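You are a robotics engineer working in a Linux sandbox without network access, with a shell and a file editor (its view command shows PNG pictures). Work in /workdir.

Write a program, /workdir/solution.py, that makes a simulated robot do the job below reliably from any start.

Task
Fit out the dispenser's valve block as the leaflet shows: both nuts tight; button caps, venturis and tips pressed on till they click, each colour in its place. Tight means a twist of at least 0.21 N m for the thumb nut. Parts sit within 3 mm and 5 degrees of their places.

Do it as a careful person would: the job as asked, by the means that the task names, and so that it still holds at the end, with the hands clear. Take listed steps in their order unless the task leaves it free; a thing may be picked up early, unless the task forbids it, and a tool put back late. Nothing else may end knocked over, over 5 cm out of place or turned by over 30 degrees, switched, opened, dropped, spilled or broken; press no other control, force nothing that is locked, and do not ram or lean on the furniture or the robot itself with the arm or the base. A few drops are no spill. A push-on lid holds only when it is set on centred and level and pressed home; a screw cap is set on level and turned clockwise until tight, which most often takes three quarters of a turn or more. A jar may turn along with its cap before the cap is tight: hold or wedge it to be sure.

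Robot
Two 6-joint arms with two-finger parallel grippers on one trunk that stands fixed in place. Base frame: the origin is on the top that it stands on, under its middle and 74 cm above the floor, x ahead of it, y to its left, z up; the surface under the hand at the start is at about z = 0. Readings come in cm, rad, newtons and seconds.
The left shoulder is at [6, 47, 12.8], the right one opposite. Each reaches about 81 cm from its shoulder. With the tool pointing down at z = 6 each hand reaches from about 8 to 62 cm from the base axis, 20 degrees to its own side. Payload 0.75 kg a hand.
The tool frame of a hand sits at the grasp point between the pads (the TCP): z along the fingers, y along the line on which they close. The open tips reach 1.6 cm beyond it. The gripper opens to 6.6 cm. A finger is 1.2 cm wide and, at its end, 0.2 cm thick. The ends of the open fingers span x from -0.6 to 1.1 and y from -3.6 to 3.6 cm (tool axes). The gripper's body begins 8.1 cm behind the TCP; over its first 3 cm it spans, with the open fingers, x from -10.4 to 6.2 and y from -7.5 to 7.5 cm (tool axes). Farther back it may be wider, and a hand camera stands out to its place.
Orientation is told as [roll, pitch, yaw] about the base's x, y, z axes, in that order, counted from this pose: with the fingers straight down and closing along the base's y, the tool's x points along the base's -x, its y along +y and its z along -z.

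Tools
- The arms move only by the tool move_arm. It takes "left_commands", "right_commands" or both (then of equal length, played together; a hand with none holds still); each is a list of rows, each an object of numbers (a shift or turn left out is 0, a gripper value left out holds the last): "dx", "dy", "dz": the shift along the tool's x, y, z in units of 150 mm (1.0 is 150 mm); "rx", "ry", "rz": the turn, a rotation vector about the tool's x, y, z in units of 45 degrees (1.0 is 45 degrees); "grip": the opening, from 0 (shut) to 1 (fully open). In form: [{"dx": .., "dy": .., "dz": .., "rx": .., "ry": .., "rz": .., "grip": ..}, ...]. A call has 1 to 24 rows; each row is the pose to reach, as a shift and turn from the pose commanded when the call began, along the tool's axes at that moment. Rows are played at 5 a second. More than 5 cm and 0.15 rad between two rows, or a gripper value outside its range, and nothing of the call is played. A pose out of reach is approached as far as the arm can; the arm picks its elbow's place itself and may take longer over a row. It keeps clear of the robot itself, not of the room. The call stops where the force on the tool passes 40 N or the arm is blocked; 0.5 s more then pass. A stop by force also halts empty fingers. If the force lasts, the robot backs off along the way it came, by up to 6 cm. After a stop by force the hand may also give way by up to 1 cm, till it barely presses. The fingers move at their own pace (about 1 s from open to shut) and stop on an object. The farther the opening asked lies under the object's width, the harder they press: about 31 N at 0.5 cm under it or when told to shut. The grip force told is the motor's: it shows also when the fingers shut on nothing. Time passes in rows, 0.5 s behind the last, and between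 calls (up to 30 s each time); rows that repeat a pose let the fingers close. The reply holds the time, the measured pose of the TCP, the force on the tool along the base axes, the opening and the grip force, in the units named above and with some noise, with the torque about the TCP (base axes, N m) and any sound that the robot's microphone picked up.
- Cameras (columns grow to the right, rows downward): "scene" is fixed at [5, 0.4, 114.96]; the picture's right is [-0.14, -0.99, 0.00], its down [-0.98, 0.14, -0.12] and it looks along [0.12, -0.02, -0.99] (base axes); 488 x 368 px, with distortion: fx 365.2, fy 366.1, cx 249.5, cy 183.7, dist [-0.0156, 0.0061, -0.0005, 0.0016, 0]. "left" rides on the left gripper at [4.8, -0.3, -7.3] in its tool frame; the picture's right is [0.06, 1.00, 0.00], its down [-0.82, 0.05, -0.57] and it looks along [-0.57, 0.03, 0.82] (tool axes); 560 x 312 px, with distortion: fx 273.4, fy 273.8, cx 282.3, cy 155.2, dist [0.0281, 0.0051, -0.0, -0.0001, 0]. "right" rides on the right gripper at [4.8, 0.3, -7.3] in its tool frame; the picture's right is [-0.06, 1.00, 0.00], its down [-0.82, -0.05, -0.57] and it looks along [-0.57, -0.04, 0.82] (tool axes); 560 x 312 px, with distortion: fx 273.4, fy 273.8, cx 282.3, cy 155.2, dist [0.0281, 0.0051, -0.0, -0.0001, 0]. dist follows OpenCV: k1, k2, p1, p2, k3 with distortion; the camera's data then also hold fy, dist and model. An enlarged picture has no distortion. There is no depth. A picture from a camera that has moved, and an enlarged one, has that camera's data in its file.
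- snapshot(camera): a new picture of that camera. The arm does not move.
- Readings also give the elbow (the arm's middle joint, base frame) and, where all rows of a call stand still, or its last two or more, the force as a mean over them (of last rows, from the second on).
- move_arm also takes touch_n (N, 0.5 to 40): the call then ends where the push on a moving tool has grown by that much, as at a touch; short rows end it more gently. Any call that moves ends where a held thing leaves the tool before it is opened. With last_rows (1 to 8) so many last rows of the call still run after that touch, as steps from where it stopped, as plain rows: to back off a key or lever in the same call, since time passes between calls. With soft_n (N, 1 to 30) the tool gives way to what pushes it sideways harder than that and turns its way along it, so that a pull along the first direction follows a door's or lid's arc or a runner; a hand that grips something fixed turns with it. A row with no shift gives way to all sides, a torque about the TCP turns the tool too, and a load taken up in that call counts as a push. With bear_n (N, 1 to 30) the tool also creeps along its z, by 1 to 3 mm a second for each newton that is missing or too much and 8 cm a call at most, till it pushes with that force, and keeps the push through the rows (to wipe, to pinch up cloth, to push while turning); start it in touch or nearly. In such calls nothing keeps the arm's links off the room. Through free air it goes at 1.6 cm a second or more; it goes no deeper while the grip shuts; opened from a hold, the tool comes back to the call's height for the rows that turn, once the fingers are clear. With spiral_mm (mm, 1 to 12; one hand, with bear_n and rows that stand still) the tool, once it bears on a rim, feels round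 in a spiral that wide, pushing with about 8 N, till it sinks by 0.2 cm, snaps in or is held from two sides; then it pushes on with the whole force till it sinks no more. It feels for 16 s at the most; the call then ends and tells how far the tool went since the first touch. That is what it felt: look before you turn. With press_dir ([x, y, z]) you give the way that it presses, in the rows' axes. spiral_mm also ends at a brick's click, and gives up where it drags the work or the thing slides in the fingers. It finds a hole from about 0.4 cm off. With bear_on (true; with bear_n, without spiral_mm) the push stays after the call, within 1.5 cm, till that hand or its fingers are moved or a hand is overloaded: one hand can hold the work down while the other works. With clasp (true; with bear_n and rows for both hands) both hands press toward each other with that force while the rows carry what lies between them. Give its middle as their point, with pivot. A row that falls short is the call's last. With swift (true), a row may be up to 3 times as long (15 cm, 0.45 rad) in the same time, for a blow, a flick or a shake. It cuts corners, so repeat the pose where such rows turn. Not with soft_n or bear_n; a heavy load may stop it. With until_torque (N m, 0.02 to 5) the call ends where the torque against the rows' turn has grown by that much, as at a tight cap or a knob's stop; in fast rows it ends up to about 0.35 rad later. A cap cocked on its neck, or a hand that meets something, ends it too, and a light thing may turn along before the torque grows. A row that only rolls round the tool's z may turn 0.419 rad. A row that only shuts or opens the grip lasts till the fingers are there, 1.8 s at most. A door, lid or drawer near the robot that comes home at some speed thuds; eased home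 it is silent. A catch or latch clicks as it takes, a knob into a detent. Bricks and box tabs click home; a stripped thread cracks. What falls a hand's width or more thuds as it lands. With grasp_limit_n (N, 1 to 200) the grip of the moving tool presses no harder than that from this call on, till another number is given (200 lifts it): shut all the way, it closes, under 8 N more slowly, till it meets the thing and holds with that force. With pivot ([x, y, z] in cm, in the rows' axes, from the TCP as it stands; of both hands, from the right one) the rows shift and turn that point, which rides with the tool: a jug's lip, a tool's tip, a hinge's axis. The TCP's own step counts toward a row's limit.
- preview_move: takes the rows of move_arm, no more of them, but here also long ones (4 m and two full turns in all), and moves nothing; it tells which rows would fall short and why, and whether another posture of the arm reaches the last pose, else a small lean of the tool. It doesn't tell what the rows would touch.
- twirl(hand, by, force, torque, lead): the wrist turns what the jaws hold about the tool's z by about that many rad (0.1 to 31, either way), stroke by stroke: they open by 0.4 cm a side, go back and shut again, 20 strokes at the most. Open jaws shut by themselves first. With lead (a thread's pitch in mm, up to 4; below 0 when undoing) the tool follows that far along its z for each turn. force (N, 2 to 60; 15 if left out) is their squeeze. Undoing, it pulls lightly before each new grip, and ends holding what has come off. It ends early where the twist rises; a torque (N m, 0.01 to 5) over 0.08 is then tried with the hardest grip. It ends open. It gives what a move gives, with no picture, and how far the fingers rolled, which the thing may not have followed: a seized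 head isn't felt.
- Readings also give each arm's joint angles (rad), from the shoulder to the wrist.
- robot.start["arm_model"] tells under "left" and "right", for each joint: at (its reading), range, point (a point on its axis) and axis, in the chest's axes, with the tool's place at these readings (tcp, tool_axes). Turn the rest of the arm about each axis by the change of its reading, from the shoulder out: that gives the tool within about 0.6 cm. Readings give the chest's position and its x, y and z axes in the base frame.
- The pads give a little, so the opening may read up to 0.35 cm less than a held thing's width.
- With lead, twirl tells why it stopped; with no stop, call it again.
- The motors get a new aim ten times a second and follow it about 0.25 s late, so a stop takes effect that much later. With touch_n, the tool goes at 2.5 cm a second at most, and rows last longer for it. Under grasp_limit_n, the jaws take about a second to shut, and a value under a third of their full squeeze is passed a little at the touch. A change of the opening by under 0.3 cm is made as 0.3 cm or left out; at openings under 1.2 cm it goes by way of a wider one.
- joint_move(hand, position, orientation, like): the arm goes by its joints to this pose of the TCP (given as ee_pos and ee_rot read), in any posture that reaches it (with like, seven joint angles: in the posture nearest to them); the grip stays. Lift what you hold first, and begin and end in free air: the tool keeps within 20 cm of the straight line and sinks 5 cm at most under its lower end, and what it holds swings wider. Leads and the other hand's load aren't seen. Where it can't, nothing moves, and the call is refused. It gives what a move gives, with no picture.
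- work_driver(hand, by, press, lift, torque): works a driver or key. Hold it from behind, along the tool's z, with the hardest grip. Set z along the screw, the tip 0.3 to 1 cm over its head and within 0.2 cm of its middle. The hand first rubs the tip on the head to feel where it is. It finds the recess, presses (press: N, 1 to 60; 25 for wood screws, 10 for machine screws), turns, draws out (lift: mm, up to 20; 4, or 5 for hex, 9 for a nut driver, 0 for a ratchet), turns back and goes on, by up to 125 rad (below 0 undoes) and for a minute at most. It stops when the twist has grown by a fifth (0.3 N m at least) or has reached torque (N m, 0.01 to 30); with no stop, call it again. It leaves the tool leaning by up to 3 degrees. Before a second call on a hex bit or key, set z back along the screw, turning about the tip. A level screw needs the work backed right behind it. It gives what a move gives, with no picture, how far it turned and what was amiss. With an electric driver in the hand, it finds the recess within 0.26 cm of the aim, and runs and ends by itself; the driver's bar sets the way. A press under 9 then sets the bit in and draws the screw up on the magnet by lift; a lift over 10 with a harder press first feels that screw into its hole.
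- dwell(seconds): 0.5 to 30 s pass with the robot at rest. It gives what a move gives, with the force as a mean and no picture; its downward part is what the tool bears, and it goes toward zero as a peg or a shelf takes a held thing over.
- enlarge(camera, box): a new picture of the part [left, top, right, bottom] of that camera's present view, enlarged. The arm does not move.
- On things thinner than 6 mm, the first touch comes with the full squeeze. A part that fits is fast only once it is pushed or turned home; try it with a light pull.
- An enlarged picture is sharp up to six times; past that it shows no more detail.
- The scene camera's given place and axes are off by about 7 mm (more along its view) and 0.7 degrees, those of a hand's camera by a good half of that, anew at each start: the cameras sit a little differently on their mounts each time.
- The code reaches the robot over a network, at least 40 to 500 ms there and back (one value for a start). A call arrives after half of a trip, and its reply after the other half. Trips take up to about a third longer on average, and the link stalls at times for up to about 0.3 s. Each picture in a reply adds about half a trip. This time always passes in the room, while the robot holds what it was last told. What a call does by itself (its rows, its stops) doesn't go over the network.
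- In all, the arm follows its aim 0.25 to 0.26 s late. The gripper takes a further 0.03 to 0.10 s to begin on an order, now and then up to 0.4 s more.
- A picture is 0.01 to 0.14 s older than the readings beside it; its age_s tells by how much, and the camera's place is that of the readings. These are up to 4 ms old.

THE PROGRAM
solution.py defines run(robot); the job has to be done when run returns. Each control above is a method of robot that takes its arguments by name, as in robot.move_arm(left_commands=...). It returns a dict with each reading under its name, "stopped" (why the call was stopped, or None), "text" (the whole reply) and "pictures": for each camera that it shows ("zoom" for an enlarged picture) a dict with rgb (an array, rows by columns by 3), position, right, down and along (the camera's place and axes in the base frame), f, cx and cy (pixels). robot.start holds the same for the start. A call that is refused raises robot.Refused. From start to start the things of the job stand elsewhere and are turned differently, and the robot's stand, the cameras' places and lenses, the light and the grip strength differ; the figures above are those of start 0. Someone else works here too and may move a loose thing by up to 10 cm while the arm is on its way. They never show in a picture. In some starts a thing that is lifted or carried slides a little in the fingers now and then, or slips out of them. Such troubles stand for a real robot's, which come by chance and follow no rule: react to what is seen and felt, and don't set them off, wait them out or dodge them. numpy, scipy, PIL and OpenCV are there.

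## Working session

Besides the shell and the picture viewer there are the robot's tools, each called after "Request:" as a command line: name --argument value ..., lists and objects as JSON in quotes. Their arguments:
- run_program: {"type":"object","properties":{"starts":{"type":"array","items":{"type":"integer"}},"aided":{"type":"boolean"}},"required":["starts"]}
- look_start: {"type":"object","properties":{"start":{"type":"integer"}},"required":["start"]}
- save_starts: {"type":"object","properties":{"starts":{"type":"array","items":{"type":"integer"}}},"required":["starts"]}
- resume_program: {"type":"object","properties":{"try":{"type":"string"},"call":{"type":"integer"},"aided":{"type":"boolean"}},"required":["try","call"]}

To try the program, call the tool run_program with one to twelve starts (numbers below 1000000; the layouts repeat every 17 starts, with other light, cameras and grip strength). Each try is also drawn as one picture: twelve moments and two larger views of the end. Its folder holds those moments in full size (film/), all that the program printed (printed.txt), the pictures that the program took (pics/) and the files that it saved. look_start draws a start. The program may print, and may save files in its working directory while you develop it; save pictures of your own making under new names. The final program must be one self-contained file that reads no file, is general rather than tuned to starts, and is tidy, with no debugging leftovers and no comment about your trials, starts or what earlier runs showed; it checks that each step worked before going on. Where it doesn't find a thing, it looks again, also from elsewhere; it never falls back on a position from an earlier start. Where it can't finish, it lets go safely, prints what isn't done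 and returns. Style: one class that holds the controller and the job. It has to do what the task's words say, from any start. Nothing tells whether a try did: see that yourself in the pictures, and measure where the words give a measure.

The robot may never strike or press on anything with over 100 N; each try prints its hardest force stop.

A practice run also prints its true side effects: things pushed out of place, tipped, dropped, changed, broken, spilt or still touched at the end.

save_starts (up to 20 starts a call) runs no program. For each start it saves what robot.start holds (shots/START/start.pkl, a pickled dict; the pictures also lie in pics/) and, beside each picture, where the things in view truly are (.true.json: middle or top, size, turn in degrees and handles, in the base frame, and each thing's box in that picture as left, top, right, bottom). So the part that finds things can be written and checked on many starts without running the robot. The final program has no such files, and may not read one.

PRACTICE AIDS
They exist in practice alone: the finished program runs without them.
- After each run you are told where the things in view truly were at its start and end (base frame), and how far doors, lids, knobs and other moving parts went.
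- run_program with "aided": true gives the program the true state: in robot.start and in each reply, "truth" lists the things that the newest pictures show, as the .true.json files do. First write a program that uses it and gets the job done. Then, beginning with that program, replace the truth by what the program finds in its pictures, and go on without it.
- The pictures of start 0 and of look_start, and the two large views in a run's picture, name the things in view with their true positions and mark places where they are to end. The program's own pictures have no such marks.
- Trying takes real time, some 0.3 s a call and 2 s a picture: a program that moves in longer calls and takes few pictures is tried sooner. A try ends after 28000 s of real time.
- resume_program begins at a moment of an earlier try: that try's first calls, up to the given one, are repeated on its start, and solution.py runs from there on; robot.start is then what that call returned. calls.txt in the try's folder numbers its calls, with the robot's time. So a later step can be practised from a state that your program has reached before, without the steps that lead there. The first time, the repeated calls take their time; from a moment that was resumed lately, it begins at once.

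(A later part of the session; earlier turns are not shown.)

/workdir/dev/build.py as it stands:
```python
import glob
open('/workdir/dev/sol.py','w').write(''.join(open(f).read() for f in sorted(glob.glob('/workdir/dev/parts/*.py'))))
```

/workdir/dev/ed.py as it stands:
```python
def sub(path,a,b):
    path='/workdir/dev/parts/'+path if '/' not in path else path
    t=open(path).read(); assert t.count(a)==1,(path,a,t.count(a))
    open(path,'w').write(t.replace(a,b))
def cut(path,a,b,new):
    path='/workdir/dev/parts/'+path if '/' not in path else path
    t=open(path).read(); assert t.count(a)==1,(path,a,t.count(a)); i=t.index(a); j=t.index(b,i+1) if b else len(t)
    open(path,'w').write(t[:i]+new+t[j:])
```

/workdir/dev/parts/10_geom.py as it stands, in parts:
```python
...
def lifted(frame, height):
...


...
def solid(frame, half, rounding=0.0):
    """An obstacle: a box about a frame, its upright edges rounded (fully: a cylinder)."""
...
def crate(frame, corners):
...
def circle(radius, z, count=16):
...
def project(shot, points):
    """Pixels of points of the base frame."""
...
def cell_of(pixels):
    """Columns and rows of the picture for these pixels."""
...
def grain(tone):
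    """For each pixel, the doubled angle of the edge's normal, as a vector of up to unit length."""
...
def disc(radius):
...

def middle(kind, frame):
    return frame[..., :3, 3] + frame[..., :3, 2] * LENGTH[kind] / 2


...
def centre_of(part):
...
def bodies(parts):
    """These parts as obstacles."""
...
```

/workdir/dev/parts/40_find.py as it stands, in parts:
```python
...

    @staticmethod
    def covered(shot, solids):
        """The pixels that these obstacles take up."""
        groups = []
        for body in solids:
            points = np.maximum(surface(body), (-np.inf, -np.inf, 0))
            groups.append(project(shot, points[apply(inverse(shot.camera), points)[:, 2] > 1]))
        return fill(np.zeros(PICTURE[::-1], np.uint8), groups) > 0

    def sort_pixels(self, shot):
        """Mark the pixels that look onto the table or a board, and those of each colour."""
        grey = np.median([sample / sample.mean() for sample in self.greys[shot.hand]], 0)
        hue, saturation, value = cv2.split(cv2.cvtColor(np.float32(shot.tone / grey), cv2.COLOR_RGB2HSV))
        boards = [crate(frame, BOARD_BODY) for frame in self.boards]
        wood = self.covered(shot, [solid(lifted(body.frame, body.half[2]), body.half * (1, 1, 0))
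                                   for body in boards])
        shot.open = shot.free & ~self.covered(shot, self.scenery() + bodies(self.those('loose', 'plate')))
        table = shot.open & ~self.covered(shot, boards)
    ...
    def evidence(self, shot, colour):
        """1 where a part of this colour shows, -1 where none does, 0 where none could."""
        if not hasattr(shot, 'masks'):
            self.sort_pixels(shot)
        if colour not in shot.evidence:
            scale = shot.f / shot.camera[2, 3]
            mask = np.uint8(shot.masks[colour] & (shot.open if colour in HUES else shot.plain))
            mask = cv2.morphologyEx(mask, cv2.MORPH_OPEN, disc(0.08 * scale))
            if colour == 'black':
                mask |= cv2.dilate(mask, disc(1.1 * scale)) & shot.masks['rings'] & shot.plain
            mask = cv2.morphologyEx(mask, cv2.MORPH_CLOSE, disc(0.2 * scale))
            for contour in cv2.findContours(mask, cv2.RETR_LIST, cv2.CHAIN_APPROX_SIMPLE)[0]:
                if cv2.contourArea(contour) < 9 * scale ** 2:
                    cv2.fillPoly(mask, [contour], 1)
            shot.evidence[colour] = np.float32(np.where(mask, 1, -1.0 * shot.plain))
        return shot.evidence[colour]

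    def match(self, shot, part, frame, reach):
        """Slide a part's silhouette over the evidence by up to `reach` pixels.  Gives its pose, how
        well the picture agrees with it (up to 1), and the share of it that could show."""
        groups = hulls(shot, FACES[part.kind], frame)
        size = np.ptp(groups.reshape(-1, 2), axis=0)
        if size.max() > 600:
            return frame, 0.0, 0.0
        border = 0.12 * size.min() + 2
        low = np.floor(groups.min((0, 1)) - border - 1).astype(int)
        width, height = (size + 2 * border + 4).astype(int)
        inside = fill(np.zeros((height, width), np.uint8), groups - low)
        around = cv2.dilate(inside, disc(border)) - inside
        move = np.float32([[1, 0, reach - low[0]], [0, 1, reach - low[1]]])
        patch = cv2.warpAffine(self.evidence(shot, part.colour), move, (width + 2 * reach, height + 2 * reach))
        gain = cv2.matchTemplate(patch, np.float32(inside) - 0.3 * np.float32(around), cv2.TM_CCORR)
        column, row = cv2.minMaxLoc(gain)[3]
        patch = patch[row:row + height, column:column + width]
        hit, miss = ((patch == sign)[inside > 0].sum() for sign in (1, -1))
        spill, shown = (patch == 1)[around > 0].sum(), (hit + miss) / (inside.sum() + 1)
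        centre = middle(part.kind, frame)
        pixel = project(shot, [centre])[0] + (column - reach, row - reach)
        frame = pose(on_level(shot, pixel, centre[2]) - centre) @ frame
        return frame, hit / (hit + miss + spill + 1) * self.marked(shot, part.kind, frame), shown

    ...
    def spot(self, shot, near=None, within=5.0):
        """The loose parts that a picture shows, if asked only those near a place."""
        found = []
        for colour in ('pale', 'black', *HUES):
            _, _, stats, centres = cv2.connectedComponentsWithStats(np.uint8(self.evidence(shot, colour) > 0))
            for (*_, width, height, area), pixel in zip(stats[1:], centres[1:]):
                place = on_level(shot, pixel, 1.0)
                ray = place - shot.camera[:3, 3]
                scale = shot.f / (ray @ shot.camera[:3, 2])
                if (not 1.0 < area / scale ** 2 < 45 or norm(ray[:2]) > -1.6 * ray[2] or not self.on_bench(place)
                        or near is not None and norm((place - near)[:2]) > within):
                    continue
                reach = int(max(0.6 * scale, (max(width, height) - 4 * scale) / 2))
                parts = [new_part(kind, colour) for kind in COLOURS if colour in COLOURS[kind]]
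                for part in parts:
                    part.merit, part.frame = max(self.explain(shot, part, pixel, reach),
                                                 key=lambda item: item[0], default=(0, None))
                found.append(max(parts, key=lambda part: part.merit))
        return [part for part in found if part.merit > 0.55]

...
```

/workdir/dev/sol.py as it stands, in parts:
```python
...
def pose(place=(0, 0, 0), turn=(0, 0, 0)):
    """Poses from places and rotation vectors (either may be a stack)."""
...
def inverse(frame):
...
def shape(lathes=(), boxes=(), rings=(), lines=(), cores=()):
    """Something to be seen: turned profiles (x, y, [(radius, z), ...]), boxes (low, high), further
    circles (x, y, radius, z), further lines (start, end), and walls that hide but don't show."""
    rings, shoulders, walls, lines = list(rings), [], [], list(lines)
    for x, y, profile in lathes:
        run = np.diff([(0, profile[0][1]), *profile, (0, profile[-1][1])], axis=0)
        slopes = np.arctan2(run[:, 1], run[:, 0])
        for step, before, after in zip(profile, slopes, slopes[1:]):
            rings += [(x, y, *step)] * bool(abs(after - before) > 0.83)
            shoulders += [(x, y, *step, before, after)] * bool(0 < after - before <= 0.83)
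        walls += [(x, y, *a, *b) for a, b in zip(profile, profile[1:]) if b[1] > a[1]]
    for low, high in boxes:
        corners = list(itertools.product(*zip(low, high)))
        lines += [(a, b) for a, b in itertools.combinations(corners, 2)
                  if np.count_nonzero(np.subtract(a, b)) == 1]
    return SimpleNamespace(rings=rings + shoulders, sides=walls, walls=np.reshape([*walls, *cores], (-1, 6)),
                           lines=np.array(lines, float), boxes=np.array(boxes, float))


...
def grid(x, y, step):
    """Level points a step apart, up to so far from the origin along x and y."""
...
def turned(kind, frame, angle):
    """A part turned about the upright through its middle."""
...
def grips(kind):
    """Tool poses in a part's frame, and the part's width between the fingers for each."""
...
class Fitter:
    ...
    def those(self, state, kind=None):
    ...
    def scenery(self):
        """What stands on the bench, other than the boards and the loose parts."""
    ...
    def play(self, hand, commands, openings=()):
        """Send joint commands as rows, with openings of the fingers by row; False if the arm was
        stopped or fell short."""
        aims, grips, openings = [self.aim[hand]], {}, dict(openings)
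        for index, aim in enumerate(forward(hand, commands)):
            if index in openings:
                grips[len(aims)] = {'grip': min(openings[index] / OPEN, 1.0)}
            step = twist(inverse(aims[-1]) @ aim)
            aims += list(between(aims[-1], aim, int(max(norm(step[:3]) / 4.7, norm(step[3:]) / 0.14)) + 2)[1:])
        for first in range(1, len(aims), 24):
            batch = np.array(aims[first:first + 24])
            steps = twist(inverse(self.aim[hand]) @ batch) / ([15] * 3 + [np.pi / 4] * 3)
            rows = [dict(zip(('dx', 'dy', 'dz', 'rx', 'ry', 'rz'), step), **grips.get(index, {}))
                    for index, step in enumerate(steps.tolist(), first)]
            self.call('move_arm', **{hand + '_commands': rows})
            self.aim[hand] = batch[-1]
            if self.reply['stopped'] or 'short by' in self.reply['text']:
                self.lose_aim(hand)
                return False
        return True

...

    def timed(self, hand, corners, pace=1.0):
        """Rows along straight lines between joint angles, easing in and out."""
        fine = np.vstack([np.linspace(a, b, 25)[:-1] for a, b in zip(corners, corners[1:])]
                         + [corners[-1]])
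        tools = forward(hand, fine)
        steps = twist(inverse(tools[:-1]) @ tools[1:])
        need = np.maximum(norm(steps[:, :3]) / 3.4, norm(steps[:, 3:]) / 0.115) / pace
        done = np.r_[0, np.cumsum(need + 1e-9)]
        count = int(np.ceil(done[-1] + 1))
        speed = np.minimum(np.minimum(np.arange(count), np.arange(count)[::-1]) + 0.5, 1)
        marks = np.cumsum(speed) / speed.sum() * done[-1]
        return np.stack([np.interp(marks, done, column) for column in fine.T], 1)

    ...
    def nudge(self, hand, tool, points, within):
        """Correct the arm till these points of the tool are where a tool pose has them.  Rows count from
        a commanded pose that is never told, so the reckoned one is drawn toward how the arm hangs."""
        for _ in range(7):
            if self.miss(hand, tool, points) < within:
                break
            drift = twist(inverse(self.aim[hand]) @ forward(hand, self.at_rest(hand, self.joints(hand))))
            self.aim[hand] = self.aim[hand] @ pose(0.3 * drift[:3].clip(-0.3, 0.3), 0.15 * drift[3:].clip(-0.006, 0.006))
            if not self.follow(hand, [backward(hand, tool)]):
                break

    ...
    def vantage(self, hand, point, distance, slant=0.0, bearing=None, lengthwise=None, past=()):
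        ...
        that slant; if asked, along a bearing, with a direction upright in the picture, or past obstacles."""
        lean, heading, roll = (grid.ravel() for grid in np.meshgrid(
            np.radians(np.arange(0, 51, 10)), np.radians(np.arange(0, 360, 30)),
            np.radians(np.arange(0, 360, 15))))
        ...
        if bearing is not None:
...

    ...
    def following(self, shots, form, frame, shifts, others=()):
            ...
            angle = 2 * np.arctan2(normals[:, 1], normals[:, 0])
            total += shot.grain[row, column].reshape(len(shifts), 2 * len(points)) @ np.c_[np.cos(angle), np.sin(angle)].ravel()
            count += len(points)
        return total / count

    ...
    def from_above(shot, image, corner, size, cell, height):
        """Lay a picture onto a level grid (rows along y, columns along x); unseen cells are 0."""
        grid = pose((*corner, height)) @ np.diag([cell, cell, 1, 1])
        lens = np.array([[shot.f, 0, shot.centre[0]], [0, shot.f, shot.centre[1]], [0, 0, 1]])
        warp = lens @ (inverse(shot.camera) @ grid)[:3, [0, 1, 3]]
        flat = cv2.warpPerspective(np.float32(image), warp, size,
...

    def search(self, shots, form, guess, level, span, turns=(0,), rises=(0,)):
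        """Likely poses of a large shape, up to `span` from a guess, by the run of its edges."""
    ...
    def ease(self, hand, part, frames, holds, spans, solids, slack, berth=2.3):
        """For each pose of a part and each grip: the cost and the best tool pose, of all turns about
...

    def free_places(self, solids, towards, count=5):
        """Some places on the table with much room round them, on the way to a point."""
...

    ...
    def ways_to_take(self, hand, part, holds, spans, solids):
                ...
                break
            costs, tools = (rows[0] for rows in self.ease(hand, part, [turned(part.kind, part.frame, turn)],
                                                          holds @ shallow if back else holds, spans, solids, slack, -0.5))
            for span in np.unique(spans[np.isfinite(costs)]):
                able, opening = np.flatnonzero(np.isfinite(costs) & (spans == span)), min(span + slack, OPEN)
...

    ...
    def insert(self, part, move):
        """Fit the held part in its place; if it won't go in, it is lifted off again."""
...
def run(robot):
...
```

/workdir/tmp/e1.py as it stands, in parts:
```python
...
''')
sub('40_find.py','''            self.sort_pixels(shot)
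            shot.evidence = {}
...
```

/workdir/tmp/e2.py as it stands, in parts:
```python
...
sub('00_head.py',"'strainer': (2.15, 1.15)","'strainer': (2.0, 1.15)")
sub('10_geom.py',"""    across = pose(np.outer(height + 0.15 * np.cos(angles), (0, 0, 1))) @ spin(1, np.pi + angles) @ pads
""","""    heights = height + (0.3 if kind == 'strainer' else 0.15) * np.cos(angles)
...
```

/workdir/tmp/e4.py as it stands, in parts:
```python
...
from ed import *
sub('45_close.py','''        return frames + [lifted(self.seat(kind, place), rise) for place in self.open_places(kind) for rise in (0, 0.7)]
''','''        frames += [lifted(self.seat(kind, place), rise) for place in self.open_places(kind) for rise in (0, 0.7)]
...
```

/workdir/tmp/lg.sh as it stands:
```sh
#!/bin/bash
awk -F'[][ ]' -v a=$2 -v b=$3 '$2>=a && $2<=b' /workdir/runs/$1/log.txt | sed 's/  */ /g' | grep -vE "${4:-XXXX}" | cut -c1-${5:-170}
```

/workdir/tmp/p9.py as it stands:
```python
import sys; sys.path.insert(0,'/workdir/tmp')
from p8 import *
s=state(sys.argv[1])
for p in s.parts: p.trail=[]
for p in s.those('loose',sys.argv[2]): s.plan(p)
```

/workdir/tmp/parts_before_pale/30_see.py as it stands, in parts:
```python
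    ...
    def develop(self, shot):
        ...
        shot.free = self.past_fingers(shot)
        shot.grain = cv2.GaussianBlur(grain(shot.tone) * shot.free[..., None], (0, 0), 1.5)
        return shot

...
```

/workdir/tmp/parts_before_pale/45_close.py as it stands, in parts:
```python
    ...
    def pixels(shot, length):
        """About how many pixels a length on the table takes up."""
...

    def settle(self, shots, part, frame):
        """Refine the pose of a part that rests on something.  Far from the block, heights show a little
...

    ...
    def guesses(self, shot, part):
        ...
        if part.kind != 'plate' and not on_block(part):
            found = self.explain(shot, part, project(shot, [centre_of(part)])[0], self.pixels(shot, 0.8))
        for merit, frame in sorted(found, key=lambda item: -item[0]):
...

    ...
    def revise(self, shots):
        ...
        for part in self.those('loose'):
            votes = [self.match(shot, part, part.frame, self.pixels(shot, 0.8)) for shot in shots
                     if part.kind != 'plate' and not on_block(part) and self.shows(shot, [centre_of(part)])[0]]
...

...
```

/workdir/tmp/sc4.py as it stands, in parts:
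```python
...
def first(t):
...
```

```bash
cd /workdir && python - <<'E'
import sys; sys.path.insert(0,'dev')
from ed import *
cut('40_find.py',"    def sort_pixels(self, shot):","    def match(self, shot, part, frame, reach):",'''    def against_ground(self, shot):
        """The pixels that look onto the table or a board, onto or near a board, and past the scenery;
        and each pixel's tone as a share of the ground's round it."""
        boards = [crate(frame, BOARD_BODY) for frame in self.boards]
        tops = [solid(lifted(body.frame, body.half[2]), body.half * (1, 1, 0)) for body in boards]
        scale, wood, sides = self.scale(shot), self.covered(shot, tops), self.covered(shot, boards)
        clear = shot.free & ~self.covered(shot, self.scenery() + bodies(self.those('loose', 'plate')))
        ratio, window = np.ones_like(shot.tone), (int(6 * scale),) * 2
        for region in (clear & ~sides, clear & wood):
            if region.sum() > 50:
                usual = np.median(shot.tone[region], 0) + 1
                like = np.float32(region & (np.abs(np.log((shot.tone + 1) / usual)).max(2) < 0.35))
                ground = ((cv2.blur(shot.tone * like[..., None], window) + 0.05 * usual)
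                          / (cv2.blur(like, window)[..., None] + 0.05))
                ratio[region] = (shot.tone / ground)[region]
        return SimpleNamespace(plain=clear & (wood | ~sides), wood=wood, clear=clear, ratio=ratio,
                               near_wood=cv2.dilate(np.uint8(sides), disc(0.35 * scale)) > 0)

    def colour_masks(self, shot, ground):
        """The pixels of each colour that the parts have."""
        grey = np.median([sample / sample.mean() for sample in self.greys[shot.hand]], 0)
        hue, saturation, value = cv2.split(cv2.cvtColor(np.float32(shot.tone / grey), cv2.COLOR_RGB2HSV))
        masks, scale, ratio = {}, self.scale(shot), ground.ratio
        for colour, (centre, spread, least, most) in HUES.items():
            off = np.abs((hue - centre + 180) % 360 - 180)
            core = (off < spread) & (saturation > least) & (saturation <= most) & (value * saturation > 12)
            rim = (off < spread + 5) & (saturation > (0.4 if colour == 'blue' else 0.6 * least))
            rim &= ~(ground.near_wood & (np.abs(hue - 32) < 14)) & (value * saturation > 10)
            core = opened(core, 0.12 * scale)
            masks[colour] = (core | cv2.dilate(core, disc(0.5 * scale)) & rim) & ground.clear
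        tint, drab = ratio[..., 0] / (ratio[..., 2] + 1e-3), (saturation < 0.24) & ground.plain
        lit = drab & (ratio.max(2) > 1.2) & (ratio.min(2) > 0.9)
        shaded = drab & (ratio.max(2) > 0.6) & np.where(ground.wood, tint < 0.88, tint > 1.12)
        masks['pale'] = lit | cv2.dilate(opened(lit, 0.25 * scale), disc(1.7 * scale)) & shaded
        dark = np.where(ground.wood, ratio[..., 0] < 0.66, ratio[..., 2] / tint.clip(1, 1.3) ** 1.5 < 0.5)
        masks['black'] = dark & (value * saturation < 0.3 * value + 5) & ground.plain
        masks = {colour: opened(mask, 0.08 * scale) for colour, mask in masks.items()}
        rings = (np.abs((hue + 180) % 360 - 183) < 16) & (saturation > 0.2) & ground.plain
        masks['black'] |= cv2.dilate(masks['black'], disc(1.1 * scale)) & rings
        return masks

    def evidence(self, shot):
        """For each colour: 1 where a part of it shows, -1 where none does, 0 where none could."""
        if not hasattr(shot, 'evidence'):
            shot.evidence, ground, scale = {}, self.against_ground(shot), self.scale(shot)
            for colour, mask in self.colour_masks(shot, ground).items():
                mask = cv2.morphologyEx(mask, cv2.MORPH_CLOSE, disc(0.2 * scale))
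                for contour in cv2.findContours(mask, cv2.RETR_LIST, cv2.CHAIN_APPROX_SIMPLE)[0]:
                    if cv2.contourArea(contour) < 9 * scale ** 2:
                        cv2.fillPoly(mask, [contour], 1)
                shot.evidence[colour] = np.where(mask, np.int8(1), -np.int8(ground.plain))
        return shot.evidence

''')
sub('40_find.py',"""        move = np.float32([[1, 0, reach - low[0]], [0, 1, reach - low[1]]])
        patch = cv2.warpAffine(self.evidence(shot, part.colour), move, (width + 2 * reach, height + 2 * reach))
""","""        patch = cv2.warpAffine(np.float32(self.evidence(shot)[part.colour]), np.c_[np.eye(2), reach - low],
                               (width + 2 * reach, height + 2 * reach))
""")
sub('40_find.py',"""        for colour in ('pale', 'black', *HUES):
            _, _, stats, centres = cv2.connectedComponentsWithStats(np.uint8(self.evidence(shot, colour) > 0))
""","""        for colour, evidence in self.evidence(shot).items():
            _, _, stats, centres = cv2.connectedComponentsWithStats(np.uint8(evidence > 0))
""")
sub('40_find.py',"""    @staticmethod
    def covered(shot, solids):""","""    @staticmethod
    def scale(shot):
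        \"\"\"About how many pixels a centimetre on the table takes up.\"\"\"
        return shot.f / shot.camera[2, 3]

    @staticmethod
    def covered(shot, solids):""")
cut('45_close.py',"    @staticmethod\n    def pixels(shot, length):","    def settle(self","")
sub('45_close.py',"project(shot, [centre_of(part)])[0], self.pixels(shot, 0.8))","project(shot, [centre_of(part)])[0], int(0.8 * self.scale(shot)))")
sub('45_close.py',"part.frame, self.pixels(shot, 0.8)) for shot","part.frame, int(0.8 * self.scale(shot))) for shot")
sub('45_close.py',"""            self.sort_pixels(shot)
            column, row = cell_of(project(shot, centre_of(part) + circle(0.3, 0)))
            votes = {colour: count + shot.masks[colour][row, column].sum() for colour, count in votes.items()}
""","""            masks = self.colour_masks(shot, self.against_ground(shot))
            column, row = cell_of(project(shot, centre_of(part) + circle(0.3, 0)))
            votes = {colour: count + masks[colour][row, column].sum() for colour, count in votes.items()}
""")
sub('10_geom.py',"""def middle(kind, frame):""","""def opened(mask, radius):
    \"\"\"A mask without the specks and threads that are thinner than a disc.\"\"\"
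    return cv2.morphologyEx(np.uint8(mask), cv2.MORPH_OPEN, disc(radius))


def middle(kind, frame):""")
sub('30_see.py',"shot.grain = cv2.GaussianBlur(grain(shot.tone) * shot.free[..., None], (0, 0), 1.5)","shot.grain = np.float16(cv2.GaussianBlur(grain(shot.tone) * shot.free[..., None], (0, 0), 1.5))")
E
grep -n "shot.plain\|shot.open\|\.masks\|sort_pixels\|self.pixels" dev/parts/*.py
```

```text
(no output)
```

```bash
cd /workdir && python - <<'E'
import sys; sys.path.insert(0,'dev')
from ed import *
sub('40_find.py',"masks[colour] = (core | cv2.dilate(core, disc(0.5 * scale)) & rim) & ground.clear","masks[colour] = core | cv2.dilate(core, disc(0.5 * scale)) & rim")
sub('40_find.py',"mask = cv2.morphologyEx(mask, cv2.MORPH_CLOSE, disc(0.2 * scale))","mask = cv2.morphologyEx(mask & ground.clear, cv2.MORPH_CLOSE, disc(0.2 * scale))")
E
python dev/build.py; python tmp/mem.py; python tmp/sv.py '037_start4[3579]' '037_start5[0-1]' | cut -c1-200; head -6 tmp/sv_after.txt; cat tmp/sb.py | head -30
```

```text
27 90 152 219 278 11.5s {'jpg': 80, 'rgb': 511, 'tone': 2047, 'free': 170, 'grain': 682, 'evidence': 1706}
start43 str 90 89 87 83 | ven 86 83 83 81 | tip 87 86 85 74 | cap 91 89 85 85 | nut 79 54 
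start45 str 90 89 89 86 | ven 83 83 82 81 65 | tip 90 86 86 85 | cap 89 86 85 82 | nut 83 76 
start47 str 89 88 87 85 | ven 85 80 80 78 | tip 91 90 86 85 | cap 91 88 88 82 74 | nut 82 74 
start49 str 91 89 88 85 | ven 82 82 78 77 54 | tip 87 86 86 83 | cap 88 87 84 81 | nut 79 77 
start50 str 89 89 85 83 | ven 87 84 78 78 | tip 87 84 84 81 | cap 89 88 85 84 | nut 77 76 
start51 str 89 88 85 85 | ven 86 84 82 75 47 | tip 89 84 84 84 | cap 85 84 78 63 | nut 78 70 
start43 str 90 89 87 83 | ven 86 83 83 81 | tip 87 86 86 74 | cap 91 89 85 85 | nut 79 54 
start45 str 90 89 89 86 | ven 83 83 82 81 65 | tip 90 86 86 85 | cap 89 86 85 82 | nut 83 76 
start47 str 89 88 87 85 | ven 85 80 80 78 | tip 91 90 86 84 | cap 91 88 88 82 74 | nut 82 74 
start49 str 91 89 88 85 | ven 82 82 78 77 54 | tip 87 86 86 83 | cap 88 87 84 81 | nut 79 77 
start50 str 89 89 85 83 | ven 87 84 78 78 | tip 87 84 84 81 | cap 89 88 85 84 | nut 77 76 
start51 str 89 88 85 85 | ven 86 84 82 75 47 | tip 89 84 84 83 | cap 85 84 78 63 | nut 78 70 
"""replay search_block: RUN:call[:x,y,z]"""
import sys,re,os; sys.path.insert(0,'/workdir/dev')
from tools import *
import dbg
def case(run,call):
    d=revive(run+'/D.pkl'); L=open(f'/workdir/runs/{run}/log.txt').read().splitlines()
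    i=next(k for k,l in enumerate(L) if l.startswith(f'[{call} ') and 'SEARCH found' in l)
    m=next(m for l in L[i::-1] for m in [re.match(r'\[(\d+) \d+\] SEARCH BLOCK (\w+)',l)] if m)
    s=Fitter.__new__(Fitter); s.__dict__.update(pickle.load(open(f'/workdir/runs/{run}/cp{m[1]}.pkl','rb')))
    return s,m[2],[s.strike_out(s.develop(sh)) for sh in d.shots if int(m[1])<sh.call<=call]
if __name__=='__main__':
  ims=[]
  for a in sys.argv[1:]:
    run,call,*at=a.split(':'); s,kind,shots=case(run,int(call)); t=time.process_time(); R=[]
    F=s.comb(shots,kind)
    for k,f in sorted(enumerate(F),key=lambda f:-(f[1].score-0.55)*f[1].count):
        if f.count>60 and all(norm(middle(kind,f.frame)-middle(kind,g.frame))>1.5 for _,g in R): R.append((k,f))
    print(a,kind,*[f"{k}:{f.score:.2f}/{f.count}"+dbg.tell(new_part(kind,'',inverse(s.block)@f.frame)).split('/')[1][:-5] for k,f in R[:3]],'%.0fs'%(time.process_time()-t),flush=True)
    c=np.array(at[0].split(','),float) if at else middle(kind,R[0][1].frame)
    S=[sh for sh in shots if sh.free[tuple(cell_of(project(sh,[c])))[::-1]] and (np.abs(project(sh,[c])[0]-(280,156))<(270,146)).all()]
    I=[cv2.getRectSubPix(overlay(sh,[(FORMS[kind],R[0][1].frame)],2,False),(220,220),tuple(map(float,project(sh,[c])[0]*2))) for sh in S][:6]
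    ims+=I+[np.zeros((220,220,3),np.uint8)]*(6-len(I))
  sheet(ims,6)
```

```bash
cd /workdir && bash tmp/lg.sh 039_start67 240 310 "" 170; python dev/tools.py 039_start67 248 300
```

```text
[240 407] let go [1.7, -2.3, 0.5] [32.32 3.53 6.98] [ 0.07 -0.36 57. ]
[241 407] block 0.78 255 [-0.02 -0.07 -0.08] [ 0.13 -0.13 0.06]
[241 407] on seat 0.92 124 0.16
[241 407] STEP END plate True
[241 407] STEP nut
[241 407] checkpoint nut real 831
[241 407] EXAMINE nut/black[40.3 -6.6 0.8]^:0.79
[245 418] revise - [] + []
[245 418] identify True tip/purple[ 38.8 -11.1 0.8]L-156:0.86 [0.05 0.16 0. ] [0.93, 0.6, 0.5]
[245 418] identify True nut/black[40. -6.3 0.7]^:0.79 [-0.28 0.32 -0. ] [0.9, 0.6, 0.5]
[245 418] PLAN nut/black[40. -6.3 0.7]^:0.79 right 0.6 0 open 4.0 way 0 turn 0 put 0 [ 32.43 -11.11 7.69] [0. 0. 1.] 1 0.1s
[252 434] nudge 0.16->0.07 in 2
[254 437] take held [0.91] [ 0.13 -0.04 0. ] w 2.66 26.0 [0.0, 1.5, -1.4]
[258 445] in hand [0.97] [-0.03 0. -0.01] [ 0.11 0.38 -0.33] w 2.66
[258 445] block 0.75 200 [ 0.04 -0.09 0.1 ] [ 0.01 -0.07 -0.11]
[261 447] in hand [0.94] [ 0. -0. 0.] [0.06 0.11 0.02] w 2.66
[261 447] block 0.74 200 [ 0.04 -0.06 0.08] [-0.09 -0.08 -0.05]
[263 456] STIR 0.20-> [0.09 0.1 0.18] [0.1, 0.8, 7.8]
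[265 463] STIR 0.19-> [0.17 0.13 0.18] [2.2, 1.7, 7.9]
[266 465] enter False 1.21
[267 467] PLAN nut/black[40.2 -6.3 0.7]^:0.79 right 0.0 put 0 [ 32.43 -11.11 7.69] [0. 0. 1.] 1 0.0s
[270 469] in hand [0.95] [-0. 0. -0.] [-0.11 -0.05 -0.1 ] w 2.66
[270 469] block 0.66 228 [ 0.03 -0.07 0.08] [-0.04 -0.14 -0.11]
[274 476] nudge 0.13->0.03 in 3
[276 476] in hand [0.94] [0. 0. 0.] [-0.04 0.04 -0.14] w 2.66
[276 476] block 0.69 221 [ 0.01 -0.11 0.1 ] [-0.06 -0.13 -0.15]
[278 485] STIR 0.14-> [0.05 0.1 0.16] [0.0, 0.2, 3.0]
[280 492] STIR 0.18-> [0.01 0.09 0.17] [-0.4, -0.6, 2.5]
[281 494] enter False 1.19
[282 496] PLAN nut/black[40.2 -6.3 0.7]^:0.79 right 0.0 put 0 [ 32.43 -11.11 7.69] [0. 0. 1.] 1 0.0s
[285 498] in hand [0.94] [-0. -0. -0.] [-0.09 -0.46 -0.21] w 2.66
[285 498] block 0.64 227 [-0. -0.09 0.1 ] [-0.05 -0.16 -0.21]
[288 504] nudge 0.15->0.05 in 2
[290 504] in hand [0.93] [0. 0. 0.] [-0.15 0.05 -0.09] w 2.66
[290 504] block 0.5 222 [ 0.08 -0.09 0.05] [-0.07 0.04 -0.18]
[292 512] STIR 0.20-> [-0.15 0.19 -0.44] [3.2, 5.0, -1.6]
[294 515] push 4 [-0.14 0.18 -0.14] [1.5, 3.5, -1.5] 2.64
[294 515] enter True 0.61
[298 523] nudge 0.33->0.08 in 2
[300 531] roll 4.7 False [ 32.47 -11.28 10.41] [-1.1, -1.2, -0.5] 0.07 2.5
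[304 542] roll 4.7 False [ 32.43 -11.18 10.41] [0.5, 0.3, 0.7] 0.03 2.5
[308 554] roll 4.7 False [ 32.4 -11.11 10.34] [1.0, 2.2, 0.3] 0.05 2.5
```

View /workdir/tmp/a.png

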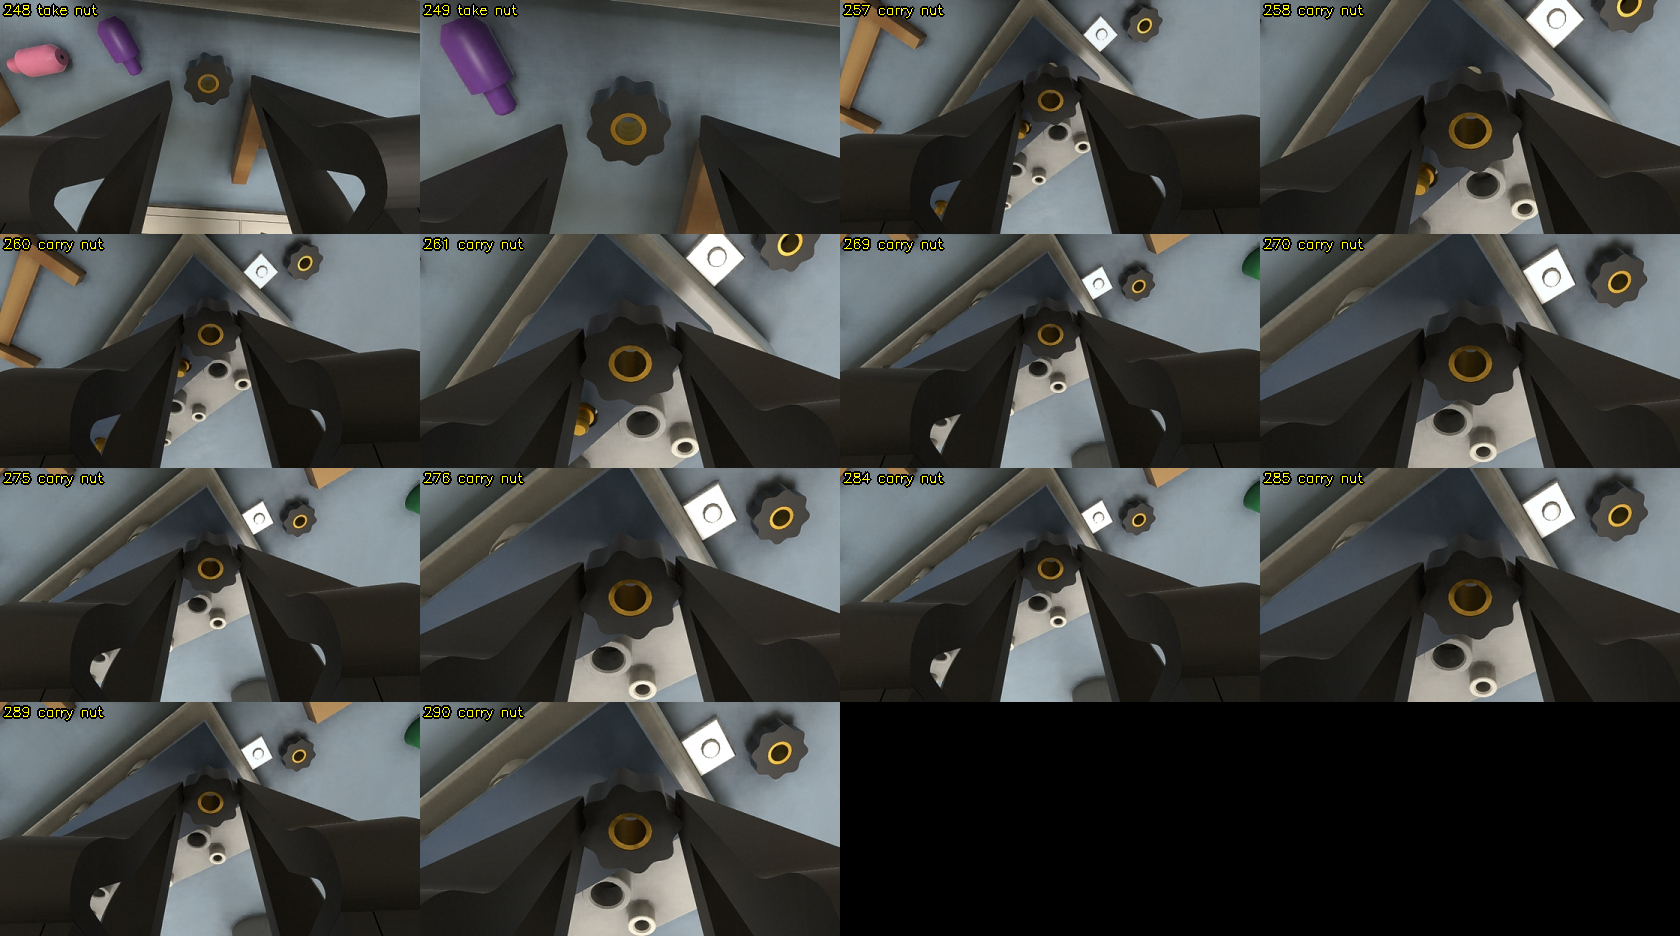

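```bash
cd /workdir && cat > tmp/en.py <<'E'
import glob,re,sys,collections,numpy as np
S=collections.defaultdict(lambda:collections.Counter()); off=collections.defaultdict(list)
for f in sorted(sum([glob.glob(f'/workdir/runs/{p}/log.txt') for p in sys.argv[1:]],[])):
    kind=None; st=0; first=None
    for l in open(f):
        m=re.search(r'PLAN (\w+)/.*? (left|right) ',l)
        if m: kind,hand=m[1],m[2]; st=0; first=None; place=l.split()[-2]
        if 'STIR' in l: st+=1
        m=re.search(r'push \d+ \[([^\]]*)\]',l)
        if m and first is None: first=np.array(m[1].split(),float)
        m=re.search(r'enter (True|False)',l)
        if m:
            S[kind][f'{m[1][0]}{st}']+=1
            if m[1]=='True' and first is not None: off[kind,hand,place if kind=='nut' else ''].append(np.r_[first[:2],st])
for k in S: print(k,sorted(S[k].items()))
for k,v in sorted(off.items()): v=np.array(v); print(k,len(v),v[:,:2].mean(0).round(2),v[:,:2].std(0).round(2),'stirred',(v[:,2]>0).sum(),v[v[:,2]>0,:2].mean(0).round(2) if (v[:,2]>0).any() else '')
E
python tmp/en.py '037*' '039*' '034*'
```

```text
strainer [('T0', 97), ('T1', 21)]
plate [('T0', 28), ('T1', 1)]
nut [('F2', 52), ('T0', 55), ('T1', 3)]
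cap [('T0', 83), ('T1', 28)]
venturi [('T0', 66), ('T1', 42)]
tip [('F0', 3), ('T0', 100), ('T1', 7)]
('cap', 'left', '') 3 [0.   0.04] [0.04 0.01] stirred 0 
('cap', 'right', '') 108 [ 0.02 -0.  ] [0.03 0.04] stirred 28 [ 0.02 -0.  ]
('nut', 'left', '0') 29 [ 0.03 -0.04] [0.04 0.04] stirred 1 [ 0.04 -0.06]
('nut', 'right', '1') 29 [-0.01  0.08] [0.07 0.05] stirred 2 [-0.08  0.14]
('plate', 'left', '') 10 [ 0.   -0.04] [0.04 0.04] stirred 0 
('plate', 'right', '') 19 [0.   0.06] [0.05 0.05] stirred 1 [0.03 0.11]
('strainer', 'left', '') 99 [0.   0.01] [0.04 0.04] stirred 20 [-0.02  0.01]
('strainer', 'right', '') 19 [0.04 0.02] [0.03 0.03] stirred 1 [0.04 0.08]
('tip', 'left', '') 41 [ 0.05 -0.01] [0.06 0.02] stirred 1 [ 0.   -0.04]
('tip', 'right', '') 66 [0.04 0.02] [0.06 0.04] stirred 6 [0.05 0.05]
('venturi', 'left', '') 67 [ 0.03 -0.03] [0.04 0.03] stirred 30 [ 0.02 -0.02]
('venturi', 'right', '') 41 [0.03 0.04] [0.04 0.03] stirred 12 [0.01 0.04]
```

```bash
cd /workdir && grep -c "enter False" runs/03[479]_*/log.txt | grep -v ":0"; grep -h "block 0" runs/039_*/log.txt | awk '{print $4}' | sort -n | awk '{a[NR]=$1} END{print a[1],a[int(NR*0.02)],a[int(NR*0.1)],a[int(NR*0.5)],NR}'; grep -h " in hand" runs/039_*/log.txt runs/037_*/log.txt | awk -F'[][]' '{n=split($4,b,","); m=0; for(i=1;i<=n;i++) if(b[i]+0>m) m=b[i]+0; print m}' | sort -n | awk '{a[NR]=$1} END{print a[1],a[int(NR*0.02)],a[int(NR*0.1)],a[int(NR*0.5)],NR}'
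```

```text
runs/034_start11/log.txt:3
runs/034_start14/log.txt:48
runs/034_start32/log.txt:2
runs/039_start67/log.txt:2
0.38 0.58 0.66 0.77 425
0.69 0.77 0.83 0.91 938
```

```bash
cd /workdir && awk 'length>120 {print FILENAME":"FNR": "length}' dev/parts/*.py; python - <<'E'
import re,ast
src=open('/workdir/dev/sol.py').read(); t=ast.parse(src)
names=set()
for n in ast.walk(t):
    if isinstance(n,ast.FunctionDef): names.add(n.name)
for n in t.body:
    if isinstance(n,ast.Assign):
        for x in ast.walk(n.targets[0]):
            if isinstance(x,ast.Name): names.add(x.id)
print([n for n in names if len(re.findall(r'\b'+n+r'\b',src))<2])
for f in ast.walk(t):
    if isinstance(f,ast.FunctionDef):
        st={x.id for x in ast.walk(f) if isinstance(x,ast.Name) and isinstance(x.ctx,ast.Store)}|{a.arg for a in f.args.args}
        ld={x.id for x in ast.walk(f) if isinstance(x,ast.Name) and isinstance(x.ctx,ast.Load)}
        u=st-ld-{'_'}
        if u: print(f.name,u)
        sh=st&{n.name for n in t.body if isinstance(n,ast.FunctionDef)}
        if sh: print('shadow',f.name,sh)
print([f.name for f in ast.walk(t) if isinstance(f,ast.FunctionDef) and not ast.get_docstring(f) and len(f.body)>1])
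E
```

```text
dev/parts/20_motion.py:210: 121
dev/parts/30_see.py:81: 128
dev/parts/50_plan.py:70: 122
['__init__']
shadow shape {'run'}
shadow play {'grips'}
timed {'self'}
shadow vantage {'grid'}
shadow from_above {'grid'}
free_places {'self'}
['crate', 'circle', '__init__', 'read_pose', 'given_mount', 'past_fingers', 'on_bench', 'misses', 'judge', 'attempt', 'cheapest']
```

```bash
cd /workdir && python - <<'E'
import sys; sys.path.insert(0,'dev')
from ed import *
sub('20_motion.py',"""            self.aim[hand] = self.aim[hand] @ pose(0.3 * drift[:3].clip(-0.3, 0.3), 0.15 * drift[3:].clip(-0.006, 0.006))
""","""            pull = pose(0.3 * drift[:3].clip(-0.3, 0.3), 0.15 * drift[3:].clip(-0.006, 0.006))
            self.aim[hand] = self.aim[hand] @ pull
""")
sub('30_see.py',"""            total += shot.grain[row, column].reshape(len(shifts), 2 * len(points)) @ np.c_[np.cos(angle), np.sin(angle)].ravel()
""","""            wanted = np.c_[np.cos(angle), np.sin(angle)].ravel()
            total += shot.grain[row, column].reshape(len(shifts), len(wanted)) @ wanted
""")
sub('50_plan.py',"""            costs, tools = (rows[0] for rows in self.ease(hand, part, [turned(part.kind, part.frame, turn)],
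                                                          holds @ shallow if back else holds, spans, solids, slack, -0.5))
""","""            (costs,), (tools,) = self.ease(hand, part, [turned(part.kind, part.frame, turn)],
                                           holds @ shallow if back else holds, spans, solids, slack, -0.5)
""")
sub('10_geom.py',"""        run = np.diff([(0, profile[0][1]), *profile, (0, profile[-1][1])], axis=0)
        slopes = np.arctan2(run[:, 1], run[:, 0])
""","""        legs = np.diff([(0, profile[0][1]), *profile, (0, profile[-1][1])], axis=0)
        slopes = np.arctan2(legs[:, 1], legs[:, 0])
""")
sub('20_motion.py',"aims, grips, openings = [self.aim[hand]], {}, dict(openings)","aims, fingers, openings = [self.aim[hand]], {}, dict(openings)")
sub('20_motion.py',"grips[len(aims)] = {'grip'","fingers[len(aims)] = {'grip'")
sub('20_motion.py',"**grips.get(index, {})","**fingers.get(index, {})")
sub('20_motion.py',"(grid.ravel() for grid in np.meshgrid(","(angles.ravel() for angles in np.meshgrid(")
sub('30_see.py',"""        grid = pose((*corner, height)) @ np.diag([cell, cell, 1, 1])""","""        cells = pose((*corner, height)) @ np.diag([cell, cell, 1, 1])""")
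sub('30_see.py',"(inverse(shot.camera) @ grid)[:3, [0, 1, 3]]","(inverse(shot.camera) @ cells)[:3, [0, 1, 3]]")
sub('20_motion.py',"    def timed(self, hand, corners, pace=1.0):","    @staticmethod\n    def timed(hand, corners, pace=1.0):")
sub('50_plan.py',"    def free_places(self, solids, towards, count=5):","    @staticmethod\n    def free_places(solids, towards, count=5):")
E
python dev/build.py; awk 'length>120 {print FILENAME":"FNR": "length}' dev/parts/*.py; grep -n "^$" -B1 -A1 dev/sol.py | grep -A2 -B2 "# ------" | head -0; grep -n -B2 "# -----" dev/sol.py | grep -v "^--" | awk 'NR%3==2' | cut -c1-60; tail -c 200 dev/sol.py; python tmp/p9.py 039_start63/cp519.pkl venturi
(while true; do echo "$(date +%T) $(free -m | awk '/Mem/{print $3,$7}') $(ps -eo rss,comm --sort=-rss | awk 'NR>1&&NR<6{printf "%d:%s ",$1/1024,$2}')"; sleep 10; done > tmp/memlog.txt 2>&1 &) ; sleep 1; echo started
```

```text
527-
564-
620-
802-
968-
1086-
1294-
1550-
1686-
1877-        return not torques_left
ind))} x {kind}' for kind in COLOURS if self.open_places(kind)]
        print('Not fitted: ' + ', '.join(left) if left else 'The valve block is fitted out.')

def run(robot):
    Fitter(robot).work()
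startedTraceback (most recent call last):
  File "/workdir/tmp/p9.py", line 3, in <module>
    s=state(sys.argv[1])
  File "/workdir/tmp/p8.py", line 5, in state
    s=D(SimpleNamespace(start={}),'/workdir/runs/'+p); s.out=sys.stdout; return s
  File "/workdir/dev/dbg.py", line 16, in __init__
    s.__dict__.update(pickle.load(open(state,'rb')) if isinstance(state,str) else state); s.robot=robot; s.reply={**s.reply,**robot.start}
                                  ~~~~^^^^^^^^^^^^
FileNotFoundError: [Errno 2] No such file or directory: '/workdir/runs/039_start63/cp519.pkl'
```

```bash
cd /workdir && sed -i '1i\\' dev/parts/70_job.py && sed -i '1i\\' dev/parts/90_tail.py && python dev/build.py && tail -8 dev/sol.py | cut -c1-80; f=$(ls runs/039_start63 | grep cp5 | head -1); python tmp/p9.py 039_start63/$f venturi | cut -c1-150; cat solution.py
```

```text
        for hand in SIDE:
            self.make_way(OTHER[hand])
        left = [f'{len(self.open_places(kind))} x {kind}' for kind in COLOURS if
        print('Not fitted: ' + ', '.join(left) if left else 'The valve block is 


def run(robot):
    Fitter(robot).work()
[516 1125] PLAN venturi/black[56.  20.   1.1]L-105:0.87 left 4.0 15 open 3.6 way 0 turn 0 put 15 [44.   10.8   1.13] [-0. -1.  0.] None 0.3s
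[516 1125] PLAN venturi/black[30.3 43.4  1.1]L0:0.85 left 3.0 45 open 3.6 way 0 turn 0 put 45 [44.  8.  0.] [0. 0. 1.] None 0.3s
[516 1125] PLAN venturi/black[23.3 34.2  1.1]L-15:0.83 left 3.1 38 open 3.6 way 0 turn 0 put 52 [44.  8.  0.] [0. 0. 1.] None 0.3s
[516 1125] PLAN venturi/black[17.6 30.7  1.1]L90:0.79 left 3.9 7 open 3.6 way 0 turn 0 put 7 [44.   10.8   1.13] [-0. -1.  0.] None 0.4s
import sys
sys.path.insert(0,'/workdir/dev')
from dbg import *
def run(robot): full(robot)
```

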